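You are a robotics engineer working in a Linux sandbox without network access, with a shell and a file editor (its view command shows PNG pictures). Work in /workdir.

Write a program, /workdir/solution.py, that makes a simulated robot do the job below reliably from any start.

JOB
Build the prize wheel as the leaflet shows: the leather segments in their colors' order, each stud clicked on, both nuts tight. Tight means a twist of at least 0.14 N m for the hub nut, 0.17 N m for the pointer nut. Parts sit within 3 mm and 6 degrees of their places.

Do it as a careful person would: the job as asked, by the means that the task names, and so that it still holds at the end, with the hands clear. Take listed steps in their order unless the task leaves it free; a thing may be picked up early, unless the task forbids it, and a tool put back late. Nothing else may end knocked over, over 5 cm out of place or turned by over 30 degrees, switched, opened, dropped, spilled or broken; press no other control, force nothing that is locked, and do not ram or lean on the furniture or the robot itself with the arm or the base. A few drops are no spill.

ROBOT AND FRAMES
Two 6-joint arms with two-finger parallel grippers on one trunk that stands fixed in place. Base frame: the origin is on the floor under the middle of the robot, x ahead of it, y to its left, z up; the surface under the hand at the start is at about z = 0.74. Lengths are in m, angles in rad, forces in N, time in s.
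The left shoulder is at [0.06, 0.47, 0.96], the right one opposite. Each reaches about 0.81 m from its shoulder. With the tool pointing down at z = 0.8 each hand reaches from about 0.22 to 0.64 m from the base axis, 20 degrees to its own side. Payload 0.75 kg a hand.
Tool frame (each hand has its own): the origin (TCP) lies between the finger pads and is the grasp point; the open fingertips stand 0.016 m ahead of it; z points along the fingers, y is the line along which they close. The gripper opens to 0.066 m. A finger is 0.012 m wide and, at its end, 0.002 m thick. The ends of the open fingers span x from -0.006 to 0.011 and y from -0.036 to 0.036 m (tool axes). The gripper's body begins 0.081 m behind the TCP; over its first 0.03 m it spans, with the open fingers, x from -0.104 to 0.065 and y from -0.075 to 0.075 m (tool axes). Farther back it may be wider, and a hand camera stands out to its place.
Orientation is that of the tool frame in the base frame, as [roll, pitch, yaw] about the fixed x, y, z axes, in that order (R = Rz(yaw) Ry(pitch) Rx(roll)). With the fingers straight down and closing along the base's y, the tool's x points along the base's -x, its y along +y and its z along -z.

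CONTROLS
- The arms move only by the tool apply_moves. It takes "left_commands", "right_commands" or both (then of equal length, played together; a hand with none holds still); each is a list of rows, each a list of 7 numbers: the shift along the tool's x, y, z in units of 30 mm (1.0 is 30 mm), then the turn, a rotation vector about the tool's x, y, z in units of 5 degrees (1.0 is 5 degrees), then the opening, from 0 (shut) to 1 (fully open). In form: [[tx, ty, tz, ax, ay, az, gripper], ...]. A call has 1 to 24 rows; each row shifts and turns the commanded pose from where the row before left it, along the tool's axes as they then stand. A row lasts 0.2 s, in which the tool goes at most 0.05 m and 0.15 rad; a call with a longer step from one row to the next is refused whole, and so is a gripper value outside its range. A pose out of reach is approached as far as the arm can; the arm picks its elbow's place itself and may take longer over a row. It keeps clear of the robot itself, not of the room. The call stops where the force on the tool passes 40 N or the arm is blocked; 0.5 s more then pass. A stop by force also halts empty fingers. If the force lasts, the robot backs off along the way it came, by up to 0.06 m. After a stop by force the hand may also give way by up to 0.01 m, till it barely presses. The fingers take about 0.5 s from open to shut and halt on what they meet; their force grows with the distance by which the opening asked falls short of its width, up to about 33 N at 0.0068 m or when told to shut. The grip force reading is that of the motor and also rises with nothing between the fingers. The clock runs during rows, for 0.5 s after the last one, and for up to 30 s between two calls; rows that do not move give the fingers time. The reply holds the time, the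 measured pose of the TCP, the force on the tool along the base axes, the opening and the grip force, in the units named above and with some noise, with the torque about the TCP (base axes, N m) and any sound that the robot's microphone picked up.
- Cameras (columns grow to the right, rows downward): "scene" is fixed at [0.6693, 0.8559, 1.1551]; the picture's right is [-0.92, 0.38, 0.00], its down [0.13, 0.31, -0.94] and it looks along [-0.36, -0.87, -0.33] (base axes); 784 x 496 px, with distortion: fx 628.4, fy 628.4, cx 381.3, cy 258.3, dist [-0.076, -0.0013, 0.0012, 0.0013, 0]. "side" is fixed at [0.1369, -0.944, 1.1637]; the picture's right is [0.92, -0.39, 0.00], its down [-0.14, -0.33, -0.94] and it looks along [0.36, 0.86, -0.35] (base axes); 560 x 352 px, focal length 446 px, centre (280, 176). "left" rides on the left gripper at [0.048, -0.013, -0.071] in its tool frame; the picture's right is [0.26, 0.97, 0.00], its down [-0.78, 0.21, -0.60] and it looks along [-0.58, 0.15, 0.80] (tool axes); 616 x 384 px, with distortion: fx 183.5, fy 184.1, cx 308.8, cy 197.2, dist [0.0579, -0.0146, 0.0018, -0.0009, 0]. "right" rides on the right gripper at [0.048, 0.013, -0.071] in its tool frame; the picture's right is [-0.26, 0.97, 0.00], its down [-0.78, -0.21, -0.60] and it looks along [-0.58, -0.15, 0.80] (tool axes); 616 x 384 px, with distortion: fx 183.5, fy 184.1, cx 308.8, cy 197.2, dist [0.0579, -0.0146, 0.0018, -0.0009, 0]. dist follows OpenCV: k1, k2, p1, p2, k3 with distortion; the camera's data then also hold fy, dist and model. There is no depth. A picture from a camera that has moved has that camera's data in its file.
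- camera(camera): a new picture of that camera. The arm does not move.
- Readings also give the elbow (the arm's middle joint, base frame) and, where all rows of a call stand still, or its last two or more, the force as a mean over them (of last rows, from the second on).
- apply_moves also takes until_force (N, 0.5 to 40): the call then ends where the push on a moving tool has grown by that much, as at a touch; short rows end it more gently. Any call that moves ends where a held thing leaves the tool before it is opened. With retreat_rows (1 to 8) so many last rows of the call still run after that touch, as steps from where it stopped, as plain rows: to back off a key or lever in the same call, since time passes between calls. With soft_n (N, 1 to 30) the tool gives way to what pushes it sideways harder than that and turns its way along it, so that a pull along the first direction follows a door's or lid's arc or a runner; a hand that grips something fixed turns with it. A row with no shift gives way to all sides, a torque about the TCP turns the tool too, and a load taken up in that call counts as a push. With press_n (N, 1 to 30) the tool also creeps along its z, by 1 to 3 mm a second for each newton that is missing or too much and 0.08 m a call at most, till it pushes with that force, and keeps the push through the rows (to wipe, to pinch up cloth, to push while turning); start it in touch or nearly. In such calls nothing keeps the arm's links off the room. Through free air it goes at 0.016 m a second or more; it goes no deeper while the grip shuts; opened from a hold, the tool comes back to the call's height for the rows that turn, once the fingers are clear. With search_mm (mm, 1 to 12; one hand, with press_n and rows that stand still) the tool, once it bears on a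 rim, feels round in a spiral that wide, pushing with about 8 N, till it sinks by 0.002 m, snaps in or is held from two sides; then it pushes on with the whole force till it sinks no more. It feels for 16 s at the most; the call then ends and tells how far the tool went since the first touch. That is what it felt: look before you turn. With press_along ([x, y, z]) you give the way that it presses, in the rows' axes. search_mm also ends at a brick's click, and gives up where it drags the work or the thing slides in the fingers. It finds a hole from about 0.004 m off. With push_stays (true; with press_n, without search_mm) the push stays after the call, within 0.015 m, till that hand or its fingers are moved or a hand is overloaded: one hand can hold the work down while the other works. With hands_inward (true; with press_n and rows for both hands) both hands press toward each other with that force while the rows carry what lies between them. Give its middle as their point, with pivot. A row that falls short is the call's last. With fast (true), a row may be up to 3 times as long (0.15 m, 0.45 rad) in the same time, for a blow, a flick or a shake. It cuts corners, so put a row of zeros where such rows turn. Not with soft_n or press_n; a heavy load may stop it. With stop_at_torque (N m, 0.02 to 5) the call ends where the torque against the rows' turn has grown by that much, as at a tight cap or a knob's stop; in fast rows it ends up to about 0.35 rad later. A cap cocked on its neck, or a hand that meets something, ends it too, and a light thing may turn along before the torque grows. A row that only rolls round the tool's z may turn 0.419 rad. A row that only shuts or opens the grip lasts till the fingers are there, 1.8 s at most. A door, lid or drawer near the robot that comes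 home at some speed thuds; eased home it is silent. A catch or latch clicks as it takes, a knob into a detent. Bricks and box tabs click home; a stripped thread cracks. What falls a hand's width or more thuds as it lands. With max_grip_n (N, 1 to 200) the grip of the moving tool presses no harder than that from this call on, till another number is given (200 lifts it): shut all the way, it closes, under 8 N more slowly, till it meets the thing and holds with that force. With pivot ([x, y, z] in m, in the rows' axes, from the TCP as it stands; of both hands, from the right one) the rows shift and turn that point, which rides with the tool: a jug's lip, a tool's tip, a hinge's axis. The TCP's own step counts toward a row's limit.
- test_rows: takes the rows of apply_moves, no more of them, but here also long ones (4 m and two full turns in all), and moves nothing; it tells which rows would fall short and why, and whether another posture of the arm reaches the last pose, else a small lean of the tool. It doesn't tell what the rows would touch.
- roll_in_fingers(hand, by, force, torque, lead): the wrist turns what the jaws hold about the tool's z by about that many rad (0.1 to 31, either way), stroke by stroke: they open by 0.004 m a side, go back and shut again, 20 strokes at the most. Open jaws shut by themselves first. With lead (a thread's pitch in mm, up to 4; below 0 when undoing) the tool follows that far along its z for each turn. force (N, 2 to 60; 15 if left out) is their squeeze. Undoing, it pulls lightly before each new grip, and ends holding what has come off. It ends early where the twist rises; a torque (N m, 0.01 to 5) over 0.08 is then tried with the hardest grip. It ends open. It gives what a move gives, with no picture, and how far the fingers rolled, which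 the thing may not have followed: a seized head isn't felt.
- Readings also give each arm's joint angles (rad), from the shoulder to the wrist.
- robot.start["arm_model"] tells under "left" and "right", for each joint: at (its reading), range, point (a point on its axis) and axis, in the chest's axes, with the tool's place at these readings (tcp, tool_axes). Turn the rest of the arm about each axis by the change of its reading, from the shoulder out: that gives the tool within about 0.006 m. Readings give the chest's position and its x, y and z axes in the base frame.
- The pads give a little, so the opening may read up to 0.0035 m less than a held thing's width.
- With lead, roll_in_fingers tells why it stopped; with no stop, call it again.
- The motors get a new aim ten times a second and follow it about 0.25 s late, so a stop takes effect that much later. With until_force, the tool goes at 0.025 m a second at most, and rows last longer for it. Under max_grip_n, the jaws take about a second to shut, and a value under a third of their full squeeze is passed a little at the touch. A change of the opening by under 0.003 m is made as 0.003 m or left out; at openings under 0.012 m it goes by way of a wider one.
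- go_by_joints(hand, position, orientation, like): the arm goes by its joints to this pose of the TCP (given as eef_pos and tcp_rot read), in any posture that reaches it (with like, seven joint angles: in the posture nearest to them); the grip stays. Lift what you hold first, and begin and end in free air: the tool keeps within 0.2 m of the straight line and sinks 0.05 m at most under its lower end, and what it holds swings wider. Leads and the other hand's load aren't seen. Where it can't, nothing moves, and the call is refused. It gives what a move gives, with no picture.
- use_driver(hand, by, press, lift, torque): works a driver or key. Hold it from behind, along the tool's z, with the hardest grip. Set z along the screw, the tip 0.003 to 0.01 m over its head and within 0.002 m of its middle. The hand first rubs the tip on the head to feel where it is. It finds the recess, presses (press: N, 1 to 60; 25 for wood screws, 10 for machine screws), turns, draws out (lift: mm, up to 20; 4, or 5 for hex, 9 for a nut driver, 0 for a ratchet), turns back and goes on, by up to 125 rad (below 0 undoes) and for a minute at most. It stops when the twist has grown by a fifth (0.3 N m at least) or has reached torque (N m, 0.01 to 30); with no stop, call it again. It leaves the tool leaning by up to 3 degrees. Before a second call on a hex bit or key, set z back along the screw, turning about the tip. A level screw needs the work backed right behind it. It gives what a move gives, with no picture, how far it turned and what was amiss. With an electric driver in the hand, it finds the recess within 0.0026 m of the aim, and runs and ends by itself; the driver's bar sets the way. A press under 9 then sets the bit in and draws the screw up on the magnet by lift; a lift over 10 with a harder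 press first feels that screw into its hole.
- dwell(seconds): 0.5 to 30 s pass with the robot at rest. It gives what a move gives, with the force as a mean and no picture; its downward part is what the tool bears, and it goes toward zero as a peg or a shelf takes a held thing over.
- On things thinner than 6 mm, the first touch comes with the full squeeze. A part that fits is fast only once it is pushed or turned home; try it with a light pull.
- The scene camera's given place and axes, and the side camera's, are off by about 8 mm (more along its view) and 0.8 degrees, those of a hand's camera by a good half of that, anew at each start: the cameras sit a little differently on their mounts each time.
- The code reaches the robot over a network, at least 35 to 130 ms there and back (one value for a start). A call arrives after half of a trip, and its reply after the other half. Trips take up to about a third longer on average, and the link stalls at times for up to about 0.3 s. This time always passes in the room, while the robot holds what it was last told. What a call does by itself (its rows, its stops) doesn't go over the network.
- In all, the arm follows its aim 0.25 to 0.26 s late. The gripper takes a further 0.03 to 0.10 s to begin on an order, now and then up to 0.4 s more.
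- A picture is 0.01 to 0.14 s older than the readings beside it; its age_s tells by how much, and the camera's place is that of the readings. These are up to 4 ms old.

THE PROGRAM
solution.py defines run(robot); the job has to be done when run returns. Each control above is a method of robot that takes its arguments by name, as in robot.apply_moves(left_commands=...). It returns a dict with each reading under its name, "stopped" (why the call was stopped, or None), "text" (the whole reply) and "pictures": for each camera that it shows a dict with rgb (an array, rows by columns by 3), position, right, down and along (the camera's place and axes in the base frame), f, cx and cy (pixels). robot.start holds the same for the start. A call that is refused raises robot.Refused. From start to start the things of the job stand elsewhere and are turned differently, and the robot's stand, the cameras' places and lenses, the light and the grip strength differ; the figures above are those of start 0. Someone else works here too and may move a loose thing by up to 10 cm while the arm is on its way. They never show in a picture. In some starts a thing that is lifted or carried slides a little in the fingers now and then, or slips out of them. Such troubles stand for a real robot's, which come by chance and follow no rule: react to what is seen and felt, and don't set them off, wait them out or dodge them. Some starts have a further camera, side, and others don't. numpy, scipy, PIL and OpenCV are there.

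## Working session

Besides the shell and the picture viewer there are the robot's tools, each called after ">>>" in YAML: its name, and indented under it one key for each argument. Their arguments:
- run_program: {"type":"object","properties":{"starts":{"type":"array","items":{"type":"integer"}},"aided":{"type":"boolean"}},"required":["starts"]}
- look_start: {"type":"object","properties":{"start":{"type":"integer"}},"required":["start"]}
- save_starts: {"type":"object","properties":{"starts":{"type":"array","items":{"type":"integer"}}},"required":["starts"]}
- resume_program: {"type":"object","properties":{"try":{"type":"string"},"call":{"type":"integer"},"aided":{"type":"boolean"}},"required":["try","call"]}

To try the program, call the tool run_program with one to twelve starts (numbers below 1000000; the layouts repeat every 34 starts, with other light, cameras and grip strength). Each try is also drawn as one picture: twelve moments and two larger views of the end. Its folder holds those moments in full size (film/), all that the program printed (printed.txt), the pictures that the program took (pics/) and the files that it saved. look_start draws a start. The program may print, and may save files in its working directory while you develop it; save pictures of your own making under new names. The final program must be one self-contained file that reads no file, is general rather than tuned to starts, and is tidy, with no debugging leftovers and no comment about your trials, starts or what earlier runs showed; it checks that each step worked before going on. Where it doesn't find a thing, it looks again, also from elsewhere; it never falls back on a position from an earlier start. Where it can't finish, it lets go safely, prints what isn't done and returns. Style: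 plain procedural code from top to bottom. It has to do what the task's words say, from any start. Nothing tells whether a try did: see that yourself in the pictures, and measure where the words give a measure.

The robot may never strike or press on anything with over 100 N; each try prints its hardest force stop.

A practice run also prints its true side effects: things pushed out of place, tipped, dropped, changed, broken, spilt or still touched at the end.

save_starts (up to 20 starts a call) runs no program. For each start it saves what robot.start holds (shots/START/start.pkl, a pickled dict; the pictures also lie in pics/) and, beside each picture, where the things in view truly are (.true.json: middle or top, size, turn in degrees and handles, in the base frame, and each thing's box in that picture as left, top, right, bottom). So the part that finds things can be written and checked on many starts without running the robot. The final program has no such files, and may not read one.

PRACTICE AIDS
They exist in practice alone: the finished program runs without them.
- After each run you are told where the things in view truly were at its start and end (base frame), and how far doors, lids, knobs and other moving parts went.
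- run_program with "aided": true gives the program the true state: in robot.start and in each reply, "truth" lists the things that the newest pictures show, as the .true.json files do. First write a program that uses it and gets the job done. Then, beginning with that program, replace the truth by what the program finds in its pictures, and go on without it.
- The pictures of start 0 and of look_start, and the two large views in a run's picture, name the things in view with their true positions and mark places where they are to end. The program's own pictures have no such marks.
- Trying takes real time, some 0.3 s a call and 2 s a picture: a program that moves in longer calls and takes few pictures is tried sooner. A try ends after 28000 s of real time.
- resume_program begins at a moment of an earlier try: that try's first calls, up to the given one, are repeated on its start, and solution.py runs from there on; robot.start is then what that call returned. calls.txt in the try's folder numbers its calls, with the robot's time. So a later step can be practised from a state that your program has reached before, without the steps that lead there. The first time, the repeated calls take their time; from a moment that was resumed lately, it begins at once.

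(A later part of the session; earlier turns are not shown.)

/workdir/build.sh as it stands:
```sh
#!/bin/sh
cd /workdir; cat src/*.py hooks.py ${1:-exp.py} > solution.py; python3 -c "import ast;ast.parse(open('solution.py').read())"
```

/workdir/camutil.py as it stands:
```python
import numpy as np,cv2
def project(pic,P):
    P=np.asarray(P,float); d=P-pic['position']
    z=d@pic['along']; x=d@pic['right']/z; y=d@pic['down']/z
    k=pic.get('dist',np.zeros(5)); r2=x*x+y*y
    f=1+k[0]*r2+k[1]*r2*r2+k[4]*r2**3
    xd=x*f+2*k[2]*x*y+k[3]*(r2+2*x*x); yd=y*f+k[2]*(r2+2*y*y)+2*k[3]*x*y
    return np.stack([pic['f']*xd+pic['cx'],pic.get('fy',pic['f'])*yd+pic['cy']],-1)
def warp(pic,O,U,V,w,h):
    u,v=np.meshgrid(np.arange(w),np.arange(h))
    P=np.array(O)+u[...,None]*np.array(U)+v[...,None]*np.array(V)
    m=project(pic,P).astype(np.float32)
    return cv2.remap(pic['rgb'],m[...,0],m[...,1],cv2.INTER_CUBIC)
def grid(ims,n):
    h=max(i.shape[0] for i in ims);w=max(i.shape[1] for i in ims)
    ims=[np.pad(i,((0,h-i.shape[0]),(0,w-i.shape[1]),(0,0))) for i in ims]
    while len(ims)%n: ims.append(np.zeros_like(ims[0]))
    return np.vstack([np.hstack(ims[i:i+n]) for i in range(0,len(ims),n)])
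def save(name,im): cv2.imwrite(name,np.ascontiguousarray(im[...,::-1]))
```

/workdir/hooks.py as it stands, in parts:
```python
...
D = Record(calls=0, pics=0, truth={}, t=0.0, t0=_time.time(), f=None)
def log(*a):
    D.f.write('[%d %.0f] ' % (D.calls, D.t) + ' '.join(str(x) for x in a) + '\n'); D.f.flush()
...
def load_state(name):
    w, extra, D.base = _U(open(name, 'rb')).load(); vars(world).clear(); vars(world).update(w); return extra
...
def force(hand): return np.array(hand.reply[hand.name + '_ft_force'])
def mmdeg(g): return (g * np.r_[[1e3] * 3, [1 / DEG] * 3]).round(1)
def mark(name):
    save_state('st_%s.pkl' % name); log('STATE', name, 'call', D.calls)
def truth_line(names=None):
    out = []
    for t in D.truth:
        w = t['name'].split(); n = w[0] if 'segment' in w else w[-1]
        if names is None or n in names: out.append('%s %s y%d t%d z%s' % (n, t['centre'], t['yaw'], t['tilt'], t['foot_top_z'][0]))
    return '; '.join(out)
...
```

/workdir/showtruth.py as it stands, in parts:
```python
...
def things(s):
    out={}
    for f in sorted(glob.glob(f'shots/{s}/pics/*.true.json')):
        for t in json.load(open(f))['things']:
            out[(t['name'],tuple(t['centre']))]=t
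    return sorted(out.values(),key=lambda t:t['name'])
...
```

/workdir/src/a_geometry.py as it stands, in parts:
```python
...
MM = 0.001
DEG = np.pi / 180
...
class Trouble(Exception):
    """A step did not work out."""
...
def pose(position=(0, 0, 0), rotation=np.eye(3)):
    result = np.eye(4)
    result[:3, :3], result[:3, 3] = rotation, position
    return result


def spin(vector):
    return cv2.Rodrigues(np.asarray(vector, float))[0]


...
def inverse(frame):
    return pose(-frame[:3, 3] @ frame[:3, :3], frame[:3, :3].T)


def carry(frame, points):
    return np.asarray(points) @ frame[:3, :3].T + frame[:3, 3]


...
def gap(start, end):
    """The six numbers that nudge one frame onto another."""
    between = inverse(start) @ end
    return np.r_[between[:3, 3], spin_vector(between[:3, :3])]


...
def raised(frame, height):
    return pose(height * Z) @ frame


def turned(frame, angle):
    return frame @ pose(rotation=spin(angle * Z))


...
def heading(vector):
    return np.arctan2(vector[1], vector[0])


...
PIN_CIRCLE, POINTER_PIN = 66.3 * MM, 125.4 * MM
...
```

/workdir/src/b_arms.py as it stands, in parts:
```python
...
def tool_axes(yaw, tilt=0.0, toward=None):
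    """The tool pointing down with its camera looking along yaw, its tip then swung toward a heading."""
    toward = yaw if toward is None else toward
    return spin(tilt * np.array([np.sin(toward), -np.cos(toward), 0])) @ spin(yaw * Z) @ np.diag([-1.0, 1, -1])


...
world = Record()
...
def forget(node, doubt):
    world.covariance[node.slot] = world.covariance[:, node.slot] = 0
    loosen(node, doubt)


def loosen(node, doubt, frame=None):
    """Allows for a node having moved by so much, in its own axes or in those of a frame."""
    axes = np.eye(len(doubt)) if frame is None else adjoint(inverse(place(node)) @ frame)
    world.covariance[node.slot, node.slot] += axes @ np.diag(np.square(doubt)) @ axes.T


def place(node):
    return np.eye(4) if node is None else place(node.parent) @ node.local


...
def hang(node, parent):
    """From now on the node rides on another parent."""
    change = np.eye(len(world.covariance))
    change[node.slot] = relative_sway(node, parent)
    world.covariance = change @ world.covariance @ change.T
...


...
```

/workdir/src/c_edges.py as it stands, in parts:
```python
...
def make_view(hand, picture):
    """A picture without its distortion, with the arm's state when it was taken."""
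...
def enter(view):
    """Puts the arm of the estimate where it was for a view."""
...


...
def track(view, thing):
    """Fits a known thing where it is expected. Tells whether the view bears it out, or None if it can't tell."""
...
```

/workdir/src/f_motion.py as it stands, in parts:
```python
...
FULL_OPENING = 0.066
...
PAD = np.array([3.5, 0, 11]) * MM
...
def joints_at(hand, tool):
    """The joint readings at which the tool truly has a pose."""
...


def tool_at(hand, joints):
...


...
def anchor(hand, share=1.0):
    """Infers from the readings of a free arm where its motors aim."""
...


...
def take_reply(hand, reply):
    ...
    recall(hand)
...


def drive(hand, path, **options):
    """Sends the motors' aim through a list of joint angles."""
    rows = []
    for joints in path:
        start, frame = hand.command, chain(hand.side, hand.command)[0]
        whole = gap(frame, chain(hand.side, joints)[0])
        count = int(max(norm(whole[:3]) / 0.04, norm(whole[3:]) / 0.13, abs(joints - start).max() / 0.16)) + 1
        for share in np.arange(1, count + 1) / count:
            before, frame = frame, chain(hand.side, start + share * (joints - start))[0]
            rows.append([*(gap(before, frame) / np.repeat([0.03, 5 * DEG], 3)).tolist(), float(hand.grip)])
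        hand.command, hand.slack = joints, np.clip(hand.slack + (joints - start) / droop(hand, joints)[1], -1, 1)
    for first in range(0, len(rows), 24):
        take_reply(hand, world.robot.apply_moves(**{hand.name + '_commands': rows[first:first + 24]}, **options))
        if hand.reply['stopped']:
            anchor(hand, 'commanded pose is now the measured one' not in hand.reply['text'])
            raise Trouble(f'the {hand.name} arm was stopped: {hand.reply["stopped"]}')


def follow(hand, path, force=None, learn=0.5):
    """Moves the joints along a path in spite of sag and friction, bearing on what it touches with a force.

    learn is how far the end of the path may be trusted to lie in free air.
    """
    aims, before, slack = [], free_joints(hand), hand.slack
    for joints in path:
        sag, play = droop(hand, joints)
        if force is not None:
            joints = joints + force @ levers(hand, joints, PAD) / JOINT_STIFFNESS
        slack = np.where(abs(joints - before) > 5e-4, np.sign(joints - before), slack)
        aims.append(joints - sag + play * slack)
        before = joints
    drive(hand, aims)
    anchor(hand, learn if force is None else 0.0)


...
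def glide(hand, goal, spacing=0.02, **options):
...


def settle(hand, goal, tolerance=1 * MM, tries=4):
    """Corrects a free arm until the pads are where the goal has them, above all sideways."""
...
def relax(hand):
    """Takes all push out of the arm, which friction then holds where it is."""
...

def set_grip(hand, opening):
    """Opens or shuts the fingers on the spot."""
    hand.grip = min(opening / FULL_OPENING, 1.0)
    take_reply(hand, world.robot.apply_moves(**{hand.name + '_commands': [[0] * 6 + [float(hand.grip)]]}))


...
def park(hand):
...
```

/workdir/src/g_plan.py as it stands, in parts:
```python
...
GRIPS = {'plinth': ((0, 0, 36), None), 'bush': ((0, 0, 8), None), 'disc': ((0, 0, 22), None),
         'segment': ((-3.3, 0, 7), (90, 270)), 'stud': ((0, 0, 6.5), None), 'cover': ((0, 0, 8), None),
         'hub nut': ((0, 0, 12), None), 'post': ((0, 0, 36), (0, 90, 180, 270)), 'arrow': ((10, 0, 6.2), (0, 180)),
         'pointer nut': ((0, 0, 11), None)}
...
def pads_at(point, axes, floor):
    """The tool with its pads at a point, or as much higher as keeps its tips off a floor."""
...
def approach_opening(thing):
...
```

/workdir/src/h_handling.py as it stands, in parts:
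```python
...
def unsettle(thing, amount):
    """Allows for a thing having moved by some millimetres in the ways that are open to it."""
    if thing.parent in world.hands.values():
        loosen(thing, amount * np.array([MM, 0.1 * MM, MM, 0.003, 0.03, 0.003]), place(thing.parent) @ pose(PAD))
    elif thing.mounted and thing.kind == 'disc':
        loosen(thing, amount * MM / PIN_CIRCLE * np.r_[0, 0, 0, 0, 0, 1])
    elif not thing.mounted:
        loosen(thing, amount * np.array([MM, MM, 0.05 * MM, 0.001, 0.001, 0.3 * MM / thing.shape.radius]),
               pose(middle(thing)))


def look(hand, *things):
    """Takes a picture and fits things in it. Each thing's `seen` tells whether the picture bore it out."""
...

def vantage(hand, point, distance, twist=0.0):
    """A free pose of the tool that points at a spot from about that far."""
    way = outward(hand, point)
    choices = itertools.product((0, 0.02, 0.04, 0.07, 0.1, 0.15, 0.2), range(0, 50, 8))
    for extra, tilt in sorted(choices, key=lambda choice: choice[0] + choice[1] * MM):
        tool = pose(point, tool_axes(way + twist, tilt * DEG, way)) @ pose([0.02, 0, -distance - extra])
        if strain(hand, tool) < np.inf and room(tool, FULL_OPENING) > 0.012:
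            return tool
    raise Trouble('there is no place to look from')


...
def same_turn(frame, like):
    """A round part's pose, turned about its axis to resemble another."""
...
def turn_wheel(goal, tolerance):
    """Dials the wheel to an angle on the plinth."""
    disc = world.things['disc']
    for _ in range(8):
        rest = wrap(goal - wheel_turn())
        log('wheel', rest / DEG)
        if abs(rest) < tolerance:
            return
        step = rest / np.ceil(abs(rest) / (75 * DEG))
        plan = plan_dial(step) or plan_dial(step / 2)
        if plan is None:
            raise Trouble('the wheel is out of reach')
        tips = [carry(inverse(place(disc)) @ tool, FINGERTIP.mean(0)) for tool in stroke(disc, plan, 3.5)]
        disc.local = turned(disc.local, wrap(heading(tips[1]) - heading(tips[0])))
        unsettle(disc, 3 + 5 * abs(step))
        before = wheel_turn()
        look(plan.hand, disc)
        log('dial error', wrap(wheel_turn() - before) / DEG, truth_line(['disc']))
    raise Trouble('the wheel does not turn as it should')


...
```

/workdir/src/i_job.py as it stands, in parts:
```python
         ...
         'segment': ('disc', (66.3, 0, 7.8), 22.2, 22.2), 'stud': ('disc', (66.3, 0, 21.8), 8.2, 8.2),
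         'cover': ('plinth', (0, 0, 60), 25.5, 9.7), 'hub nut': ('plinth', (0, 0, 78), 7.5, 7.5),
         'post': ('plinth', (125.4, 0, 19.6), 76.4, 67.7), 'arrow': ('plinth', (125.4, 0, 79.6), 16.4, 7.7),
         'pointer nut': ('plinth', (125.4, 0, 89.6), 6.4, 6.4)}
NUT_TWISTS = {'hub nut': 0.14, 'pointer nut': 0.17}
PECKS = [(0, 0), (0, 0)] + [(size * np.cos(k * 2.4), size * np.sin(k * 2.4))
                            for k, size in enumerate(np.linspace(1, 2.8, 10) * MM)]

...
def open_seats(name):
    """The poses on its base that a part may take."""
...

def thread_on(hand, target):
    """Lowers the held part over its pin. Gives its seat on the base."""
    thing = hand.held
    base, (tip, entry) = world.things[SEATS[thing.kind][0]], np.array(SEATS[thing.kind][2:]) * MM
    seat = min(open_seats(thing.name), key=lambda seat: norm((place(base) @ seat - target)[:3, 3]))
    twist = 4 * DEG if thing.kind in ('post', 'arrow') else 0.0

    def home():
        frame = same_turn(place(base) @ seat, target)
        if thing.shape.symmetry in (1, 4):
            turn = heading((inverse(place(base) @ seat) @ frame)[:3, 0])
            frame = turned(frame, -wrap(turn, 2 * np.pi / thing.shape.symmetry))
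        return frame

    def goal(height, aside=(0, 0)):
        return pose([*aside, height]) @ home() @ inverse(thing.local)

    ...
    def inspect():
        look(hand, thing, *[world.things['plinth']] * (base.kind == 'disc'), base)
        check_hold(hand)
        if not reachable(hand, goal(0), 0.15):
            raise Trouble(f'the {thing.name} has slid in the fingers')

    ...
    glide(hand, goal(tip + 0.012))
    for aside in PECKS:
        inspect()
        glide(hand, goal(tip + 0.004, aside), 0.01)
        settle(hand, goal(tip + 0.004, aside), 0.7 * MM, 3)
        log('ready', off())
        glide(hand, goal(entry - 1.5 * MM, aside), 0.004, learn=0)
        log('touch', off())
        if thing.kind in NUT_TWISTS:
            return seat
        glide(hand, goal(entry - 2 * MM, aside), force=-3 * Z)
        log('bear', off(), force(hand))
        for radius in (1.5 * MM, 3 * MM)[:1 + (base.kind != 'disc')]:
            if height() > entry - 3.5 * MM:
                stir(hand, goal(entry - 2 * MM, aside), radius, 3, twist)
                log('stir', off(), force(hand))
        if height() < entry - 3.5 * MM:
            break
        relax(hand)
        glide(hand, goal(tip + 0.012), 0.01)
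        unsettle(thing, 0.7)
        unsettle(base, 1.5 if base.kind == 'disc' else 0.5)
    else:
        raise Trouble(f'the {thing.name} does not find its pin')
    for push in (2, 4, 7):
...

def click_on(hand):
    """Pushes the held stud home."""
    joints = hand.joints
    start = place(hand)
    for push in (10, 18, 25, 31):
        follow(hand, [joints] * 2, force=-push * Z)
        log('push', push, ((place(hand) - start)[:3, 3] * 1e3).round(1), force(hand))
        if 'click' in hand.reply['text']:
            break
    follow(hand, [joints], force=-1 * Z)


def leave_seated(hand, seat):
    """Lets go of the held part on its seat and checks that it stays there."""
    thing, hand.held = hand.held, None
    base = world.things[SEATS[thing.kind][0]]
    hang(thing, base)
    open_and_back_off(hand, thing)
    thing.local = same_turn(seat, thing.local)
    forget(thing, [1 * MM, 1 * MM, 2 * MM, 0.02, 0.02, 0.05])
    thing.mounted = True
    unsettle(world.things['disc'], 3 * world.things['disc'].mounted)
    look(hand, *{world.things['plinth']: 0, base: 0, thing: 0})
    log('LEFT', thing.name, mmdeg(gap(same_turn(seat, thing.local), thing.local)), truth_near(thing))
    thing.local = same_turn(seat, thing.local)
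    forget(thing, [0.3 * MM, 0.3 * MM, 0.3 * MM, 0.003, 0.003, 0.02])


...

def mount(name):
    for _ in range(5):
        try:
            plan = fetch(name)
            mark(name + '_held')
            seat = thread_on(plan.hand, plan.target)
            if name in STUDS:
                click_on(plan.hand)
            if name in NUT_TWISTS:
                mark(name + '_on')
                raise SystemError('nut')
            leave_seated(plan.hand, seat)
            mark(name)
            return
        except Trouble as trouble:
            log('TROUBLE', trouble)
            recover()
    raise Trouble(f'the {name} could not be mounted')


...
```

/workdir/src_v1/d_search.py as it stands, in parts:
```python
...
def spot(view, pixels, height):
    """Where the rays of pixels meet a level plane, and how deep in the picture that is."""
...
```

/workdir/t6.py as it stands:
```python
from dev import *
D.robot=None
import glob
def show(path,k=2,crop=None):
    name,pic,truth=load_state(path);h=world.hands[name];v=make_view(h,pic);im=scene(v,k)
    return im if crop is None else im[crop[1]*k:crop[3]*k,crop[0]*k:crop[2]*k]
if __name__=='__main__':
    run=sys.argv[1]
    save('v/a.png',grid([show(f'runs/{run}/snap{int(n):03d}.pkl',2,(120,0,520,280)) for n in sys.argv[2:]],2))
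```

```bash
cd /workdir && cut -c1-200 runs/023_start6/log.txt | head -30; sed -n '/^def experiment/,$p' runs/023_start6/solution.py | sed -n '18,40p'; grep -h "grip" runs/025_start*/log.txt | tr '\n' ' '; grep -h "right_grasp_force" runs/020_start0/*.txt | head -3
```

```text
[3 940] look hub nut True 0.81 plinth None 0.94
[3 940] back [ 0.46  0.19 85.9 ] z 863.88 q6 -2.590 defl -0.005 [ 6.4  8.3 -3.2] [-0.11, 0.11, -0.09] 0.0283 22.6
[4 941] ready [ 0.   -0.26 87.22] z 865.19 q6 -2.590 defl -0.050 [ 2.4  2.5 -5.8] [0.21, -0.16, -0.15] 0.0283 22.9
[5 942] touch [-0.12  0.15 85.53] z 863.48 q6 -2.588 defl 0.031 [-2.8 -3.1  6. ] [0.16, 0.01, 0.06] 0.0283 23.4
[6 943] bear [-0.08  0.23 85.56] z 863.51 q6 -2.587 defl 0.042 [-3.2 -4.6  8.9] [0.1, -0.14, -0.01] 0.0283 22.8
[7 946] turn [-1.25  0.9  84.44] z 862.41 q6 -1.533 defl 0.077 [-6.5 -7.   1.4] [0.19, -0.01, 0.12] 0.0281 23.1
[8 948] turn [ 0.09  1.23 84.02] z 861.99 q6 -0.507 defl 0.141 [-1.2 -0.7  4.8] [-0.34, -0.19, 0.17] 0.0281 22.8
[9 950] turn [ 1.03  0.24 83.89] z 861.85 q6 0.525 defl 0.062 [ 5.8  5.1 -3.6] [0.08, -0.15, 0.1] 0.0281 22.5
[10 953] turn [ 0.6  -1.04 83.51] z 861.48 q6 1.576 defl 0.081 [ 7.9  5.4 -1.1] [-0.05, 0.11, 0.15] 0.0281 22.7
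[11 955] turn [-0.89 -1.45 83.61] z 861.59 q6 2.637 defl 0.125 [ 0.9 -1.  -2.2] [0.13, 0.08, 0.1] 0.0281 23.2
[12 955] look hub nut True 0.57 plinth True 0.97
[12 955] seen [-0.35 -0.32 83.87] z 861.72 q6 2.637 defl 0.127 [ 0.9 -1.  -2.2] [0.13, 0.08, 0.1] 0.0281 23.2
[13 956] pull [-0.9  -0.43 83.82] z 861.66 q6 2.637 defl -0.052 [ -6.   -3.3 -15. ] [0.01, -0.14, -0.08] 0.0281 22.9
[14 957] unpull [-0.75 -0.54 83.76] z 861.59 q6 2.630 defl 0.023 [-3.1 -2.4  0. ] [0.1, -0.39, -0.09] 0.0281 23.1
[19 970] look hub nut True 0.81 plinth None 0.97
[19 970] back [-0.35 -0.22 83.79] z 863.59 q6 -2.605 defl -0.016 [ 5.1  5.5 -3.7] [0.08, -0.02, -0.15] 0.04 0.0
[20 971] shut [-0.35 -0.22 83.79] z 863.20 q6 -2.603 defl -0.044 [6.8 7.7 0.1] [-0.1, 0.17, -0.04] 0.0283 22.8
[21 972] turn [-0.62  0.03 83.74] z 863.18 q6 -2.079 defl 0.129 [-7.3 -9.   2.7] [0.3, -0.14, 0.13] 0.0283 23.2
[22 974] turn [-0.88  0.41 83.57] z 863.02 q6 -1.562 defl 0.100 [-5.4 -5.8  2.6] [-0.01, 0.08, 0.16] 0.0283 23.1
[23 976] turn [-0.75  0.84 83.71] z 863.16 q6 -1.048 defl 0.088 [-8.2 -6.6  1.6] [0.2, -0.23, 0.15] 0.0283 23.0
[24 977] turn [-0.31  0.92 83.55] z 862.99 q6 -0.537 defl 0.091 [-4.  -4.1  2.2] [-0.06, -0.13, 0.11] 0.0283 22.6
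[25 979] turn [-0.    1.14 83.37] z 862.82 q6 -0.025 defl 0.084 [4.9 6.2 0.3] [-0.33, -0.26, 0.15] 0.0283 22.9
[26 980] turn [ 0.36  0.96 83.27] z 862.72 q6 0.491 defl 0.104 [4.4 4.2 0.7] [0.09, -0.23, 0.14] 0.0283 22.9
[27 982] turn [ 0.37  0.62 83.24] z 862.70 q6 1.006 defl 0.154 [8.7 8.  0.6] [-0.22, 0.08, 0.1] 0.0283 23.1
[28 984] turn [ 0.56  0.17 83.07] z 862.53 q6 1.536 defl 0.078 [ 7.2  6.4 -0.5] [0.14, -0.06, 0.12] 0.0283 22.8
[29 985] turn [ 0.68  0.07 82.91] z 862.37 q6 2.063 defl 0.139 [10.3  8.4 -0.7] [0.0, 0.03, 0.08] 0.0283 23.6
[30 987] turn [ 0.26 -0.58 83.15] z 862.61 q6 2.596 defl 0.059 [ 1.6 -0.3 -3.8] [0.1, 0.04, 0.1] 0.0283 22.9
[35 999] look hub nut True 0.79 plinth None 0.97
[35 999] back [ 0.23 -0.62 83.17] z 863.45 q6 -2.655 defl -0.003 [ 9.1  8.1 -2.6] [-0.03, 0.1, -0.15] 0.0403 0.0
[36 1000] shut [ 0.23 -0.62 83.17] z 863.60 q6 -2.653 defl -0.021 [ 3.2  3.2 -0.5] [0.07, -0.06, -0.15] 0.0283 23.4
    for k in range(5):
        turn(1.05, 3); log('turn', *state())
    look(h, nut, T['plinth']); log('seen', *state())
    q = h.joints
    follow(h, [q] * 2, force=3 * Z); log('pull', *state())
    follow(h, [q] * 2, force=-1 * Z); log('unpull', *state())
    for s in range(3):
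        relax(h); set_grip(h, 0.04); hang(nut, T['plinth']); h.held = None
        turn(-5.25); look(h, nut, T['plinth']); log('back', *state())
        set_grip(h, 0); hang(nut, h); h.held = nut; log('shut', *state())
        for k in range(10):
            turn(0.525, 2); log('turn', *state())
            if (h.command - h.joints)[5] * 10.4 > 0.2: break
        else: continue
        break
    relax(h); set_grip(h, 0.04); hang(nut, T['plinth']); h.held = None
    look(h, nut, T['plinth']); log('end', *state())
[62 151] grip 25.4 [63 157] grip 20.4 [65 160] grip 14.8 [65 158] grip 25.7 [65 153] grip 26.1 [64 156] grip 25.1 [65 156] grip 23.4 [64 149] grip 25.6 [63 151] grip 19.7 [65 159] grip 19.3 [66 156] grip 25.7 [68 160] grip 19.2 
```

```bash
cd /workdir && python3 - <<'EOF'
import re
p='src/f_motion.py'; s=open(p).read()
s=s.replace('''    """Sends the motors' aim through a list of joint angles."""''','''    """Sends the motors' aim through a list of joint angles. Tells whether a torque that was asked for ended it."""''')
s=s.replace('''            raise Trouble(f'the {hand.name} arm was stopped: {hand.reply["stopped"]}')
''','''            if 'the torque grew' in hand.reply['stopped']:
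                return True
            raise Trouble(f'the {hand.name} arm was stopped: {hand.reply["stopped"]}')
    return False
''')
s=s.replace('def follow(hand, path, force=None, learn=0.5):','def follow(hand, path, force=None, learn=0.5, **options):')
s=s.replace('''    drive(hand, aims)
    anchor(hand, learn if force is None else 0.0)
''','''    stopped = drive(hand, aims, **options)
    anchor(hand, learn if force is None else 0.0)
    return stopped
''')
s=s.replace('''def set_grip(hand, opening):
    """Opens or shuts the fingers on the spot."""
    hand.grip = min(opening / FULL_OPENING, 1.0)
    take_reply(hand, world.robot.apply_moves(**{hand.name + '_commands': [[0] * 6 + [float(hand.grip)]]}))
''','''def set_grip(hand, opening, squeeze=200):
    """Opens or shuts the fingers on the spot."""
    hand.grip = min(opening / FULL_OPENING, 1.0)
    rows = [[0] * 6 + [float(hand.grip)]]
    take_reply(hand, world.robot.apply_moves(**{hand.name + '_commands': rows}, max_grip_n=squeeze))
''')
open(p,'w').write(s)

p='src/i_job.py'; s=open(p).read()
s=s.replace("'hub nut': ('plinth', (0, 0, 78), 7.5, 7.5)","'hub nut': ('plinth', (0, 0, 78.4), 7.1, 7.1)")
s=s.replace('''def thread_on(hand, target):''','''def wind(hand, axis, end, step=0.12, **options):
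    """Turns the tool about an upright axis until its wrist stands at an angle, counted clockwise."""
    start, angle = place(hand), end - hand.side * hand.joints[5]
    turns = np.linspace(0, angle, int(abs(angle) / step) + 2)[1:]
    return follow(hand, [joints_at(hand, pose(axis, spin(-turn * Z)) @ pose(-axis) @ start) for turn in turns],
                  **options)


def catch_thread(hand, axis):
    """Gives the held nut its first turn. Tells whether it then withstands a light pull."""
    wind(hand, axis, WRIST_END, force=-3 * Z)
    low = place(hand)
    follow(hand, [hand.joints] * 2, force=3 * Z)
    log('pull', (place(hand) - low)[2, 3] * 1e3, force(hand))
    if (place(hand) - low)[2, 3] < 1.5 * MM:
        return True
    glide(hand, raised(low, 0.012))
    wind(hand, axis, -WRIST_END)
    return False


def thread_on(hand, target):''')
s=s.replace('''    twist = 4 * DEG if thing.kind in ('post', 'arrow') else 0.0
''','''    twist = 4 * DEG if thing.kind in ('post', 'arrow') else 0.0
    if thing.kind in NUT_TWISTS:
        target = turned(target, WRIST_END + hand.side * joints_at(hand, target @ inverse(thing.local))[5])
''')
s=s.replace('''        if thing.kind in NUT_TWISTS:
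            return seat
        glide(hand, goal(entry - 2 * MM, aside), force=-3 * Z)
        log('bear', off(), force(hand))
''','''        glide(hand, goal(entry - 2 * MM, aside), force=-3 * Z)
        log('bear', off(), force(hand))
        if thing.kind in NUT_TWISTS:
            if catch_thread(hand, place(thing)[:3, 3]):
                return seat
            continue
''')
s=s.replace('''def click_on(hand):''','''def regrip(hand, nut, wrist, squeeze):
    """Lets go of a nut on its thread, winds the wrist back to an angle and grips the nut anew."""
    relax(hand)
    set_grip(hand, approach_opening(nut))
    wind(hand, place(nut)[:3, 3], wrist)
    look(hand, nut, world.things['plinth'])
    if nut.seen is False:
        raise Trouble(f'the {nut.name} is not on its thread')
    axes = tool_axes(heading(-place(hand)[:3, 0]))
    goal = pads_at(carry(place(nut), np.array(GRIPS[nut.kind][0]) * MM), axes, 0)
    settle(hand, goal, 0.8 * MM, 3)
    set_grip(hand, 0, squeeze)
    log('regrip', (nut.local[:3, 3] * 1e3).round(1), mmdeg(gap(goal, place(hand))), hand.opening, hand.reply[hand.name + '_grasp_force'])


def screw_down(hand, nut):
    """Runs a nut down its thread stroke by stroke and tightens it."""
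    seat = open_seats(nut.name)[0]
    for _ in range(16):
        regrip(hand, nut, -WRIST_END, 13)
        stopped = wind(hand, place(nut)[:3, 3], WRIST_END, learn=0, stop_at_torque=0.06)
        turned_by = hand.side * hand.joints[5] + WRIST_END
        nut.local = raised(nut.local, -min(PITCH * turned_by / (2 * np.pi), (nut.local - seat)[2, 3]))
        loosen(nut, [0, 0, 0.4 * MM, 0, 0, 0])
        log('stroke', stopped, turned_by, nut.local[2, 3], hand.reply[hand.name + '_wrist_torque'], force(hand), hand.opening)
        if (nut.local - seat)[2, 3] < (2 * MM if stopped else 0.2 * MM):
            regrip(hand, nut, -0.3, 200)
            stopped = wind(hand, place(nut)[:3, 3], 0.3, 0.026, learn=0, stop_at_torque=1.4 * NUT_TWISTS[nut.name])
            log('tighten', stopped, hand.joints[5], hand.reply[hand.name + '_wrist_torque'], force(hand), hand.opening)
            if stopped:
                return
    raise Trouble(f'the {nut.name} does not get tight')


def click_on(hand):''')
s=s.replace("NUT_TWISTS = {'hub nut': 0.14, 'pointer nut': 0.17}\n","NUT_TWISTS = {'hub nut': 0.14, 'pointer nut': 0.17}\nPITCH, WRIST_END = 1 * MM, 2.6\n")
s=s.replace('''            if name in NUT_TWISTS:
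                mark(name + '_on')
                raise SystemError('nut')
            leave_seated(plan.hand, seat)
''','''            finish(plan.hand, seat)
''')
s=s.replace('''def mount(name):''','''def finish(hand, seat):
    thing = hand.held
    if thing.kind in NUT_TWISTS:
        mark(thing.name + '_on')
        hang(thing, world.things['plinth'])
        thing.local = raised(same_turn(seat, thing.local), (thing.local - seat)[2, 3])
        forget(thing, [0.3 * MM, 0.3 * MM, 1 * MM, 0.003, 0.003, 0.02])
        hand.held, thing.mounted = None, True
        screw_down(hand, thing)
        hand.held = thing
    leave_seated(hand, seat)


def mount(name):''')
open(p,'w').write(s)
EOF
cat > exp.py <<'EOF'
def experiment(robot):
    load_state('/workdir/runs/021_start6/st_hub nut_on.pkl'); T = world.things
    for h in world.hands.values(): take_reply(h, robot.start)
    h = world.hands['right']; nut = h.held
    glide(h, raised(place(h), 0.02))
    seat = thread_on(h, place(nut)); finish(h, seat); mark('hub nut')
    log(truth_line(['plinth', 'cover', 'disc']))
    for name in ('post', 'arrow', 'pointer nut'): mount(name)
    for h in world.hands.values(): park(h)
EOF
./build.sh
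```

```text
(no output)
```

>>> resume_program:
  try: "021_start6"
  call: 687
  aided: true

```text
start 6: the program ran to its end; ended at 1204 s after 119 calls; force stops 0; side effects: none; picture: runs/026_start6/film.png
truly, at the start (base frame, m): wheel plinth middle [0.428, -0.01, 0.8], turned -90.0 degrees; nylon bush middle [0.416, 0.289, 0.76], turned -104.0 degrees; wheel disc middle [0.563, 0.363, 0.769], turned 7.0 degrees; red leather segment middle [0.549, -0.215, 0.759], turned 9.0 degrees; cream leather segment middle [0.3, -0.345, 0.759], turned 18.0 degrees; blue leather segment middle [0.431, -0.195, 0.759], turned 0.0 degrees; yellow leather segment middle [0.571, -0.339, 0.759], turned 95.0 degrees; black leather segment middle [0.412, -0.403, 0.759], turned 103.0 degrees; green leather segment middle [0.329, -0.213, 0.759], turned -40.0 degrees; hub cover middle [0.43, 0.148, 0.761], turned -90.0 degrees; pointer post middle [0.354, 0.162, 0.782], turned -2.0 degrees; pointer arrow middle [0.505, 0.165, 0.757], turned 152.0 degrees; dome stud middle [0.275, 0.372, 0.759], turned 52.0 degrees; dome stud middle [0.296, 0.453, 0.747], turned -173.0 degrees; dome stud middle [0.268, 0.328, 0.759], turned -93.0 degrees; dome stud middle [0.283, 0.083, 0.759], turned 108.0 degrees
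truly, at the end (base frame, m): wheel plinth middle [0.402, -0.175, 0.8], turned -88.0 degrees; wheel disc middle [0.375, -0.177, 0.805], turned 153.0 degrees; red leather segment middle [0.436, -0.173, 0.803], turned 3.0 degrees; cream leather segment middle [0.402, -0.122, 0.803], turned 63.0 degrees; blue leather segment middle [0.341, -0.124, 0.803], turned 122.0 degrees; yellow leather segment middle [0.312, -0.18, 0.803], turned -177.0 degrees; black leather segment middle [0.347, -0.232, 0.803], turned -118.0 degrees; green leather segment middle [0.408, -0.228, 0.803], turned -57.0 degrees; hub cover middle [0.375, -0.176, 0.821], turned 163.0 degrees; pointer post middle [0.354, 0.162, 0.782], turned -2.0 degrees; pointer arrow middle [0.505, 0.165, 0.757], turned 152.0 degrees; dome stud middle [0.405, -0.118, 0.819], turned 17.0 degrees; dome stud middle [0.441, -0.173, 0.819], turned -115.0 degrees; dome stud middle [0.411, -0.232, 0.818], turned -70.0 degrees; dome stud middle [0.339, -0.121, 0.819], turned -172.0 degrees; dome stud middle [0.309, -0.18, 0.819], turned -28.0 degrees
n regrip
    raise Trouble(f'the {nut.name} is not on its thread')
<run_path>.Trouble: the hub nut is not on its thread

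calls 119 pics 12 real 512
```

```bash
cd /workdir; cut -c1-200 runs/026_start6/log.txt | grep -v "^ " | head -70
```

```text
[4 942] look hub nut True 0.83 plinth None 0.94
[6 943] look hub nut True 0.91 plinth None 0.94
[7 944] ready [ 0.4  0.1 10.9 -0.1  0.1  0.2]
[8 945] touch [-0.5  0.1  6.1 -0.1  0.1  0.3]
[9 945] bear [-0.1  0.4  5.8  0.1 -0.3  0. ] [3.3 1.8 8.9]
[12 957] pull 3.1952801331377456 [ 0.  -0.6 -6.5]
[16 968] look hub nut True 0.85 plinth None 0.94
[18 969] ready [-0.5 -0.3 10.8 -0.4  0.1  0.2]
[19 970] touch [ 0.9  0.9  5.9  0.2 -0.1  0.2]
[20 971] bear [ 1.2  0.9  5.8  0.3 -0.2  0.2] [2.2 2.5 9.8]
[23 982] pull 3.8533923359650446 [ 0.8  2.  -4.5]
[27 994] look hub nut True 0.90 plinth None 0.94
[29 995] ready [ 1.4  0.4 10.8  0.4 -0.3 -0. ]
[30 996] touch [ 2.5 -0.1  6.  -0.1 -0.   0.1]
[31 997] bear [ 2.8  0.4  5.8 -0.  -0.2 -0.1] [5.2 2.7 8.9]
[34 1008] pull 5.460742521469664 [ 3.8  3.  -3.2]
[38 1019] look hub nut True 0.91 plinth None 0.94
[40 1021] ready [-1.3  0.8 10.6 -0.4 -0.   0.3]
[41 1022] touch [-0.7  1.3  5.9  0.1 -0.  -0. ]
[42 1023] bear [-0.6  1.3  5.9  0.1 -0.  -0. ] [-1.6  0.3  8.3]
[45 1034] pull 3.7286604927518896 [-1.5  0.4 -5.2]
[49 1045] look hub nut True 0.88 plinth None 0.94
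[52 1048] ready [ 0.7 -1.4 11.3 -0.1  0.1 -0. ]
[53 1049] touch [ 0.4 -1.8  7.4 -0.1  0.1 -0. ]
[54 1050] bear [ 0.7 -1.8  7.3  0.  -0.1 -0.1] [ 1.8 -1.6 10.2]
[57 1061] pull 2.8311505299422057 [ 0.5 -0.2 -5.9]
[61 1072] look hub nut True 0.88 plinth None 0.94
[62 1073] ready [ 0.5  0.9 10.5 -0.1  0.1 -0.1]
[63 1074] touch [ 1.3  1.4  7.2 -0.1 -0.  -0.1]
[64 1075] bear [ 1.6  1.4  7.1  0.  -0.1 -0.1] [-1.6 -0.2 10.6]
[67 1086] pull 4.14528803341907 [ 8.1  8.8 -1.7]
[71 1097] look hub nut True 0.88 plinth None 0.94
[74 1100] ready [-1.8 -1.  10.5 -0.3  0.  -0.2]
[75 1101] touch [-1.   0.3  7.2  0.2 -0.   0.2]
[76 1101] bear [-1.   0.3  7.2  0.2 -0.   0.2] [-1.1  0.3  9.7]
[79 1113] pull 4.659156117461816 [ 2.5  0.4 -4.9]
[83 1124] look hub nut True 0.88 plinth None 0.94
[87 1127] ready [ 1.8 -0.2 11.5 -0.1  0.4  0.6]
[88 1128] touch [ 2.5 -0.3  7.   0.1 -0.3  0.2]
[89 1129] bear [ 2.5 -0.1  6.9  0.2 -0.2 -0.1] [ 3.1  0.7 12. ]
[92 1140] pull 3.0374373282042733 [ 7.3  8.  -2.7]
[96 1151] look hub nut True 0.90 plinth None 0.94
[99 1154] ready [-1.2  2.3 10.4  0.1  0.3  0.2]
[100 1155] touch [ 0.2  1.9  6.7  0.  -0.5  0.2]
[101 1156] bear [ 0.3  2.   6.6  0.1 -0.5 -0. ] [ 2.7  2.4 11.6]
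[104 1167] pull 3.241471802705398 [-0.5 -0.2 -5.1]
[108 1178] look hub nut True 0.89 plinth None 0.94
[109 1179] ready [-1.4 -2.2 11.8  0.1 -0.3 -0.1]
[110 1180] touch [-0.5 -2.6  6.9  0.2 -0.1 -0.2]
[111 1180] bear [-0.3 -2.6  6.8  0.3  0.  -0.2] [ 2.1  2.5 11.3]
[114 1192] pull 0.09473134674020667 [ -1.5  -2.2 -12. ]
[114 1192] STATE hub nut_on call 114
[119 1204] look hub nut False 0.48 plinth None 0.94
[119 1204] Traceback (most recent call last):
<run_path>.Trouble: the hub nut is not on its thread

[119 1204] END 12 pics 512 s real
```

```bash
cd /workdir && cat > t20.py <<'EOF'
from dev import *
D.robot=None
load_state('runs/026_start6/st_end.pkl'); h=world.hands['right']
for d in pickle.load(open('runs/026_start6/drives.pkl','rb')):
    T=tool_at(h,d[6]); 
    if d[0]<36 or d[0]>105: print(d[0],len(d[5]),((carry(T,PAD)-place(world.things['plinth'])[:3,3])*1e3).round(1),'q6 %.2f'%d[6][5],d[2].round(2))
EOF
python3 t20.py; python3 t12.py 026_start6 'hub nut' 1 2 3 4 6 10 11 12
```

```text
1 2 [  1.9   1.5 117.9] q6 0.07 [ 0.1   0.6  -6.    0.12 -0.02 -0.07]
3 14 [ -0.9  -0.7 135.1] q6 -2.61 [ 1.    0.1   3.6  -0.03  0.05 -0.12]
5 2 [ -1.   -1.  112.9] q6 -2.61 [ 0.6   1.6   4.   -0.03  0.1   0.  ]
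7 1 [ -0.3  -0.7 104.6] q6 -2.61 [ 1.3   0.7   2.9  -0.05  0.06 -0.13]
8 2 [-1.2 -0.6 99.9] q6 -2.61 [ 1.9   0.5   4.2  -0.08  0.07  0.09]
9 1 [-0.9 -0.4 99.5] q6 -2.61 [3.3  1.8  8.9  0.04 0.05 0.08]
11 44 [ 0.8 -2.8 99.9] q6 2.60 [ 8.3   6.8   0.3  -0.11 -0.01  0.15]
12 2 [  2.2  -4.  103.1] q6 2.60 [ 0.   -0.6  -6.5   0.14  0.   -0.01]
13 1 [  0.7  -4.1 113. ] q6 2.60 [-0.7  -0.6  -5.5   0.02 -0.14  0.04]
15 44 [ -5.2  -2.1 112.6] q6 -2.59 [ 6.9   6.4  -3.1   0.13  0.   -0.17]
17 1 [ -0.6  -2.2 105.3] q6 -2.60 [ 0.2   1.5   2.8  -0.02  0.11 -0.13]
18 1 [ -1.3  -0.9 104.5] q6 -2.60 [-6.8  -7.3   0.6   0.09 -0.06  0.01]
19 2 [ 0.1  0.1 99.7] q6 -2.61 [ 1.4   0.9   5.3  -0.15  0.05 -0.09]
20 1 [ 0.3  0.1 99.6] q6 -2.61 [ 2.2   2.5   9.8  -0.06  0.1   0.1 ]
22 44 [ 2.4 -1.4 99.5] q6 2.58 [ 9.1   6.3   0.2  -0.08  0.01  0.13]
23 2 [  6.   -0.2 103.4] q6 2.58 [ 0.8   2.   -4.5  -0.07  0.03 -0.13]
24 1 [  3.8  -2.2 111.7] q6 2.58 [-0.1  -0.6  -6.4   0.04 -0.05  0.09]
26 44 [ -1.8  -2.6 111.6] q6 -2.58 [ 7.2   6.5  -2.4  -0.05  0.09 -0.13]
28 1 [ -0.3  -0.1 105.4] q6 -2.60 [ 2.    0.2   3.8  -0.01  0.09 -0.15]
29 1 [  0.5  -0.5 104.5] q6 -2.60 [ 8.4   7.2  -2.9  -0.03  0.08  0.07]
30 2 [ 1.6 -0.8 99.7] q6 -2.60 [-7.2  -7.4   0.8  -0.15  0.02 -0.05]
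31 1 [ 1.9 -0.3 99.6] q6 -2.60 [ 5.2   2.7   8.9  -0.03  0.13  0.06]
33 44 [ 2.  -1.2 99.7] q6 2.58 [ 5.6   4.3  -1.6  -0.04  0.    0.1 ]
34 2 [  3.3   1.4 105.2] q6 2.58 [ 3.8   3.   -3.2  -0.04  0.08 -0.13]
35 1 [  1.   -0.6 113.2] q6 2.58 [-0.1  -1.   -5.7   0.1  -0.07  0.06]
107 44 [ -1.7   0.2 113.2] q6 -2.57 [ 7.9   7.2  -2.5  -0.04 -0.05 -0.06]
109 1 [ -2.6  -3.  106.3] q6 -2.60 [ 0.7   1.5   4.   -0.1  -0.02 -0.1 ]
110 2 [ -1.7  -3.4 101.4] q6 -2.60 [-4.7  -3.5   6.8   0.05 -0.15 -0.1 ]
111 1 [ -1.5  -3.4 101.3] q6 -2.61 [ 2.1   2.5  11.3  -0.07  0.11 -0.11]
113 44 [ -3.7  -5.7 100.1] q6 2.57 [ 4.3   3.9   2.7  -0.03 -0.03  0.17]
114 2 [ -4.   -5.7 100.2] q6 2.57 [ -1.5   -2.2  -12.     0.14  -0.16  -0.08]
115 1 [ -3.9  -5.7 100.2] q6 2.57 [ 3.3   3.5  -1.7  -0.01  0.09 -0.05]
118 44 [ -7.1   0.1 100.2] q6 -2.58 [ 7.5   6.7  -2.6   0.1  -0.03 -0.13]
```

View /workdir/v/a.png

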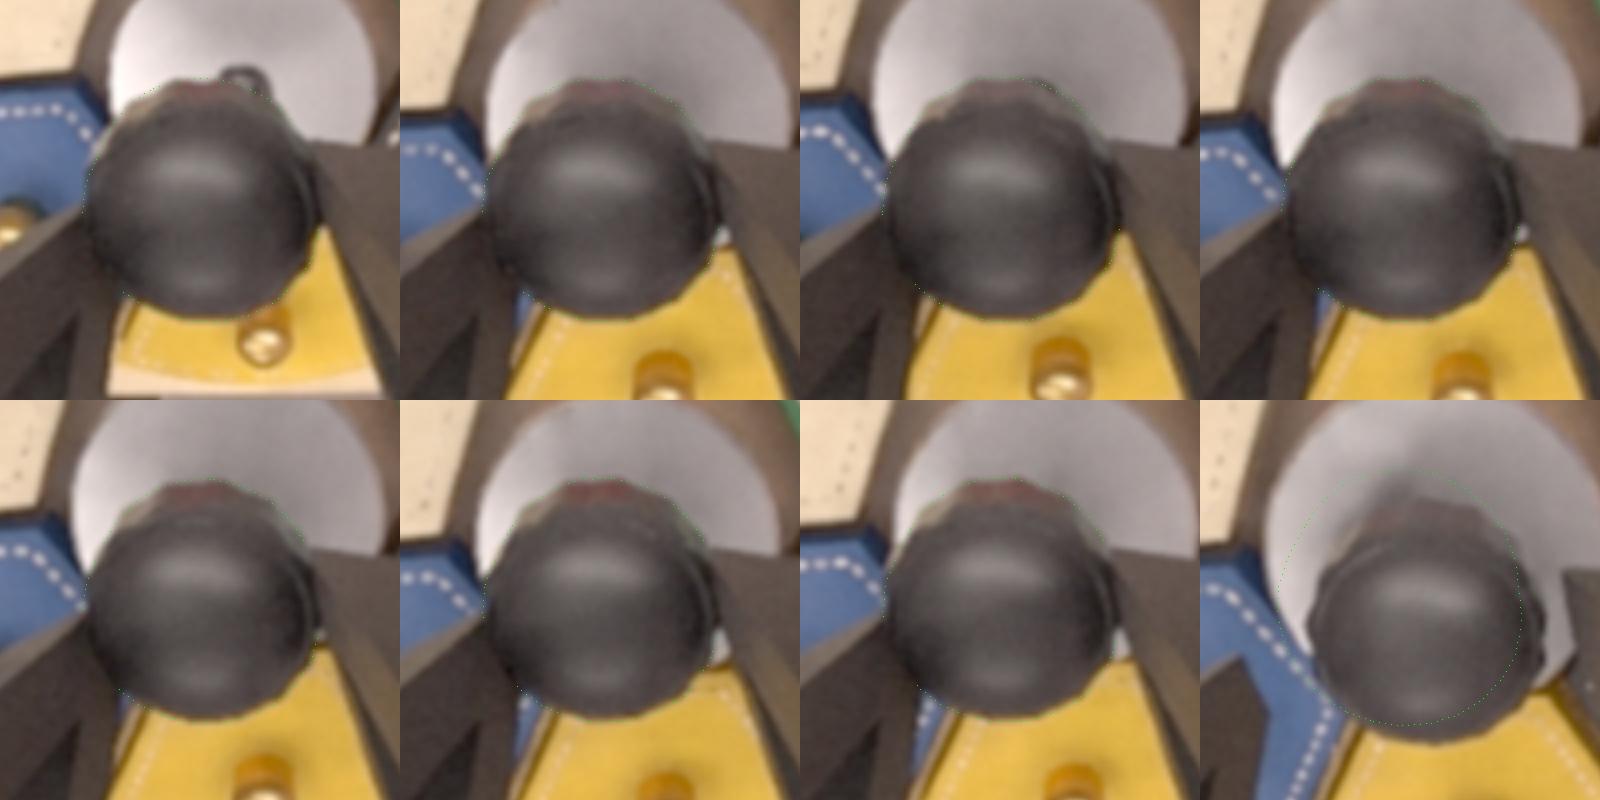

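```bash
cd /workdir && cat > t20.py <<'EOF'
from dev import *
D.robot=None
for n in range(1,13):
    hn,pic,D.truth=load_state(f'runs/026_start6/snap{n:03d}.pkl'); T=world.things
    print(n,truth_line(['plinth','cover']),place(T['plinth'])[:3,3]*1e3, heading(place(T['plinth'])[:3,0])/DEG)
EOF
python3 t20.py; python3 t6.py 026_start6 1 2
```

```text
1 plinth [0.402, -0.176, 0.8] y-88 t0 z0.752; cover [0.374, -0.177, 0.821] y163 t0 z0.812 [ 384.21  -171.47   752.674] 0.5061561693677797
2 plinth [0.402, -0.176, 0.8] y-88 t0 z0.752; cover [0.374, -0.177, 0.821] y163 t0 z0.812 [ 384.214 -171.469  752.672] 0.5047127040927166
3 plinth [0.402, -0.176, 0.8] y-88 t0 z0.752; cover [0.374, -0.177, 0.821] y163 t0 z0.812 [ 384.212 -171.468  752.672] 0.5046694570391771
4 plinth [0.402, -0.176, 0.8] y-88 t0 z0.752; cover [0.374, -0.177, 0.821] y163 t0 z0.812 [ 384.199 -171.456  752.672] 0.5046044958050132
5 plinth [0.402, -0.176, 0.8] y-88 t0 z0.752; cover [0.374, -0.177, 0.821] y163 t0 z0.812 [ 384.2   -171.458  752.672] 0.5045837089362964
6 plinth [0.402, -0.176, 0.8] y-88 t0 z0.752; cover [0.374, -0.177, 0.821] y163 t0 z0.812 [ 384.199 -171.457  752.672] 0.5045741202093011
7 plinth [0.402, -0.175, 0.8] y-88 t0 z0.752; cover [0.374, -0.177, 0.821] y163 t0 z0.812 [ 384.191 -171.452  752.672] 0.5042909846465553
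8 plinth [0.402, -0.175, 0.8] y-88 t0 z0.752; cover [0.374, -0.177, 0.821] y163 t0 z0.812 [ 384.187 -171.45   752.672] 0.5041332550685921
9 plinth [0.402, -0.175, 0.8] y-88 t0 z0.752; cover [0.374, -0.177, 0.821] y163 t0 z0.812 [ 384.183 -171.447  752.672] 0.503974588203782
10 plinth [0.402, -0.175, 0.8] y-88 t0 z0.752; cover [0.374, -0.177, 0.821] y163 t0 z0.812 [ 384.179 -171.445  752.672] 0.5038464448555351
11 plinth [0.402, -0.175, 0.8] y-88 t0 z0.752; cover [0.374, -0.177, 0.821] y163 t0 z0.812 [ 384.177 -171.444  752.671] 0.5037530245337796
12 plinth [0.402, -0.175, 0.8] y-88 t0 z0.752; cover [0.375, -0.176, 0.821] y163 t0 z0.812 [ 384.175 -171.443  752.671] 0.5036826037743107
```

View /workdir/v/a.png

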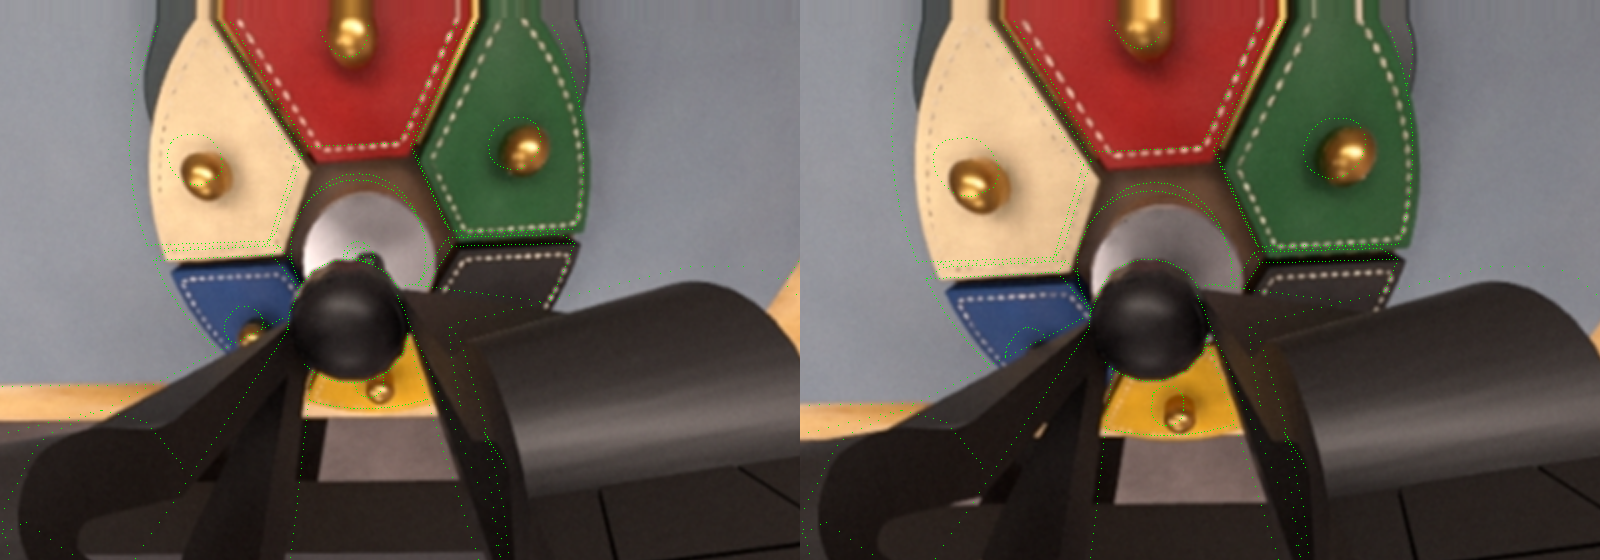

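```bash
cd /workdir && python3 - <<'EOF'
p='src/h_handling.py'; s=open(p).read()
s=s.replace('''    elif thing.mounted and thing.kind == 'disc':
        loosen(thing, amount * MM / PIN_CIRCLE * np.r_[0, 0, 0, 0, 0, 1])
    elif not thing.mounted:
''','''    elif thing.mounted:
        loosen(thing, amount * MM / PIN_CIRCLE * np.r_[0, 0, 0, 0, 0, thing.kind == 'disc'])
        unsettle(thing.parent, amount / 2)
    else:
''')
s=s.replace('''def vantage(''','''def wheel():
    """The big parts that show where the wheel stands."""
    return [thing for thing in map(world.things.get, ('plinth', 'disc', 'cover'))
            if thing and (thing.mounted or thing.kind == 'plinth')]


def vantage(''',1)
s=s.replace('''        look(plan.hand, disc)
''','''        look(plan.hand, *wheel())
''')
open(p,'w').write(s)
p='src/i_job.py'; s=open(p).read()
s=s.replace("look(hand, thing, *[world.things['plinth']] * (base.kind == 'disc'), base)","look(hand, thing, *wheel())")
s=s.replace("    look(hand, nut, world.things['plinth'])\n","    unsettle(world.things['plinth'], 0.7)\n    look(hand, *wheel(), nut)\n")
s=s.replace("look(hand, *{world.things['plinth']: 0, base: 0, thing: 0})","look(hand, *dict.fromkeys(wheel() + [thing]))")
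open(p,'w').write(s)
EOF
cat > t20.py <<'EOF'
from dev import *
D.robot=None
for n in (1,2,3,12):
    hn,pic,D.truth=load_state(f'runs/026_start6/snap{n:03d}.pkl'); T=world.things;h=world.hands[hn];v=make_view(h,pic);enter(v)
    for t in wheel()+[T['hub nut']]:
        s=track(v,t);a=t.score
        if s is False: unsettle(t,5); s=track(v,t)
        print(n,t.name,s,'%.2f %.2f'%(a,t.score),place(T['plinth'])[:3,3]*1e3, heading(place(T['plinth'])[:3,0])/DEG)
EOF
python3 t20.py; ./build.sh
```

```text
1 plinth None 0.94 0.94 [ 384.21  -171.47   752.674] 0.5061561693677797
1 disc True 0.39 0.54 [ 380.482 -175.179  752.633] 0.532652918435716
1 cover True 0.59 0.59 [ 380.426 -175.207  752.617] 0.5352143824540435
1 hub nut True 0.83 0.83 [ 380.442 -175.25   752.622] 0.5341624814708376
2 plinth None 0.94 0.94 [ 384.214 -171.469  752.672] 0.5047127040927166
2 disc True 0.38 0.50 [ 380.248 -175.239  752.642] 0.5310881176583869
2 cover True 0.52 0.58 [ 379.435 -175.433  752.69 ] 0.5375188578767798
2 hub nut True 0.90 0.90 [ 379.382 -175.494  752.693] 0.5377751637637114
3 plinth None 0.94 0.94 [ 384.212 -171.468  752.672] 0.5046694570391771
3 disc True 0.39 0.46 [ 385.142 -173.602  752.616] 0.5249441695744836
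3 cover True 0.21 0.58 [ 379.964 -175.414  752.654] 0.5336081999880626
3 hub nut True 0.85 0.85 [ 379.952 -175.403  752.644] 0.5338015052325926
12 plinth None 0.94 0.94 [ 384.175 -171.443  752.671] 0.5036826037743107
12 disc True 0.42 0.54 [ 381.203 -174.996  752.639] 0.530071657821735
12 cover True 0.74 0.74 [ 381.231 -174.99   752.671] 0.528093038293969
12 hub nut True 0.76 0.76 [ 381.224 -174.931  752.669] 0.5347766623226907
```

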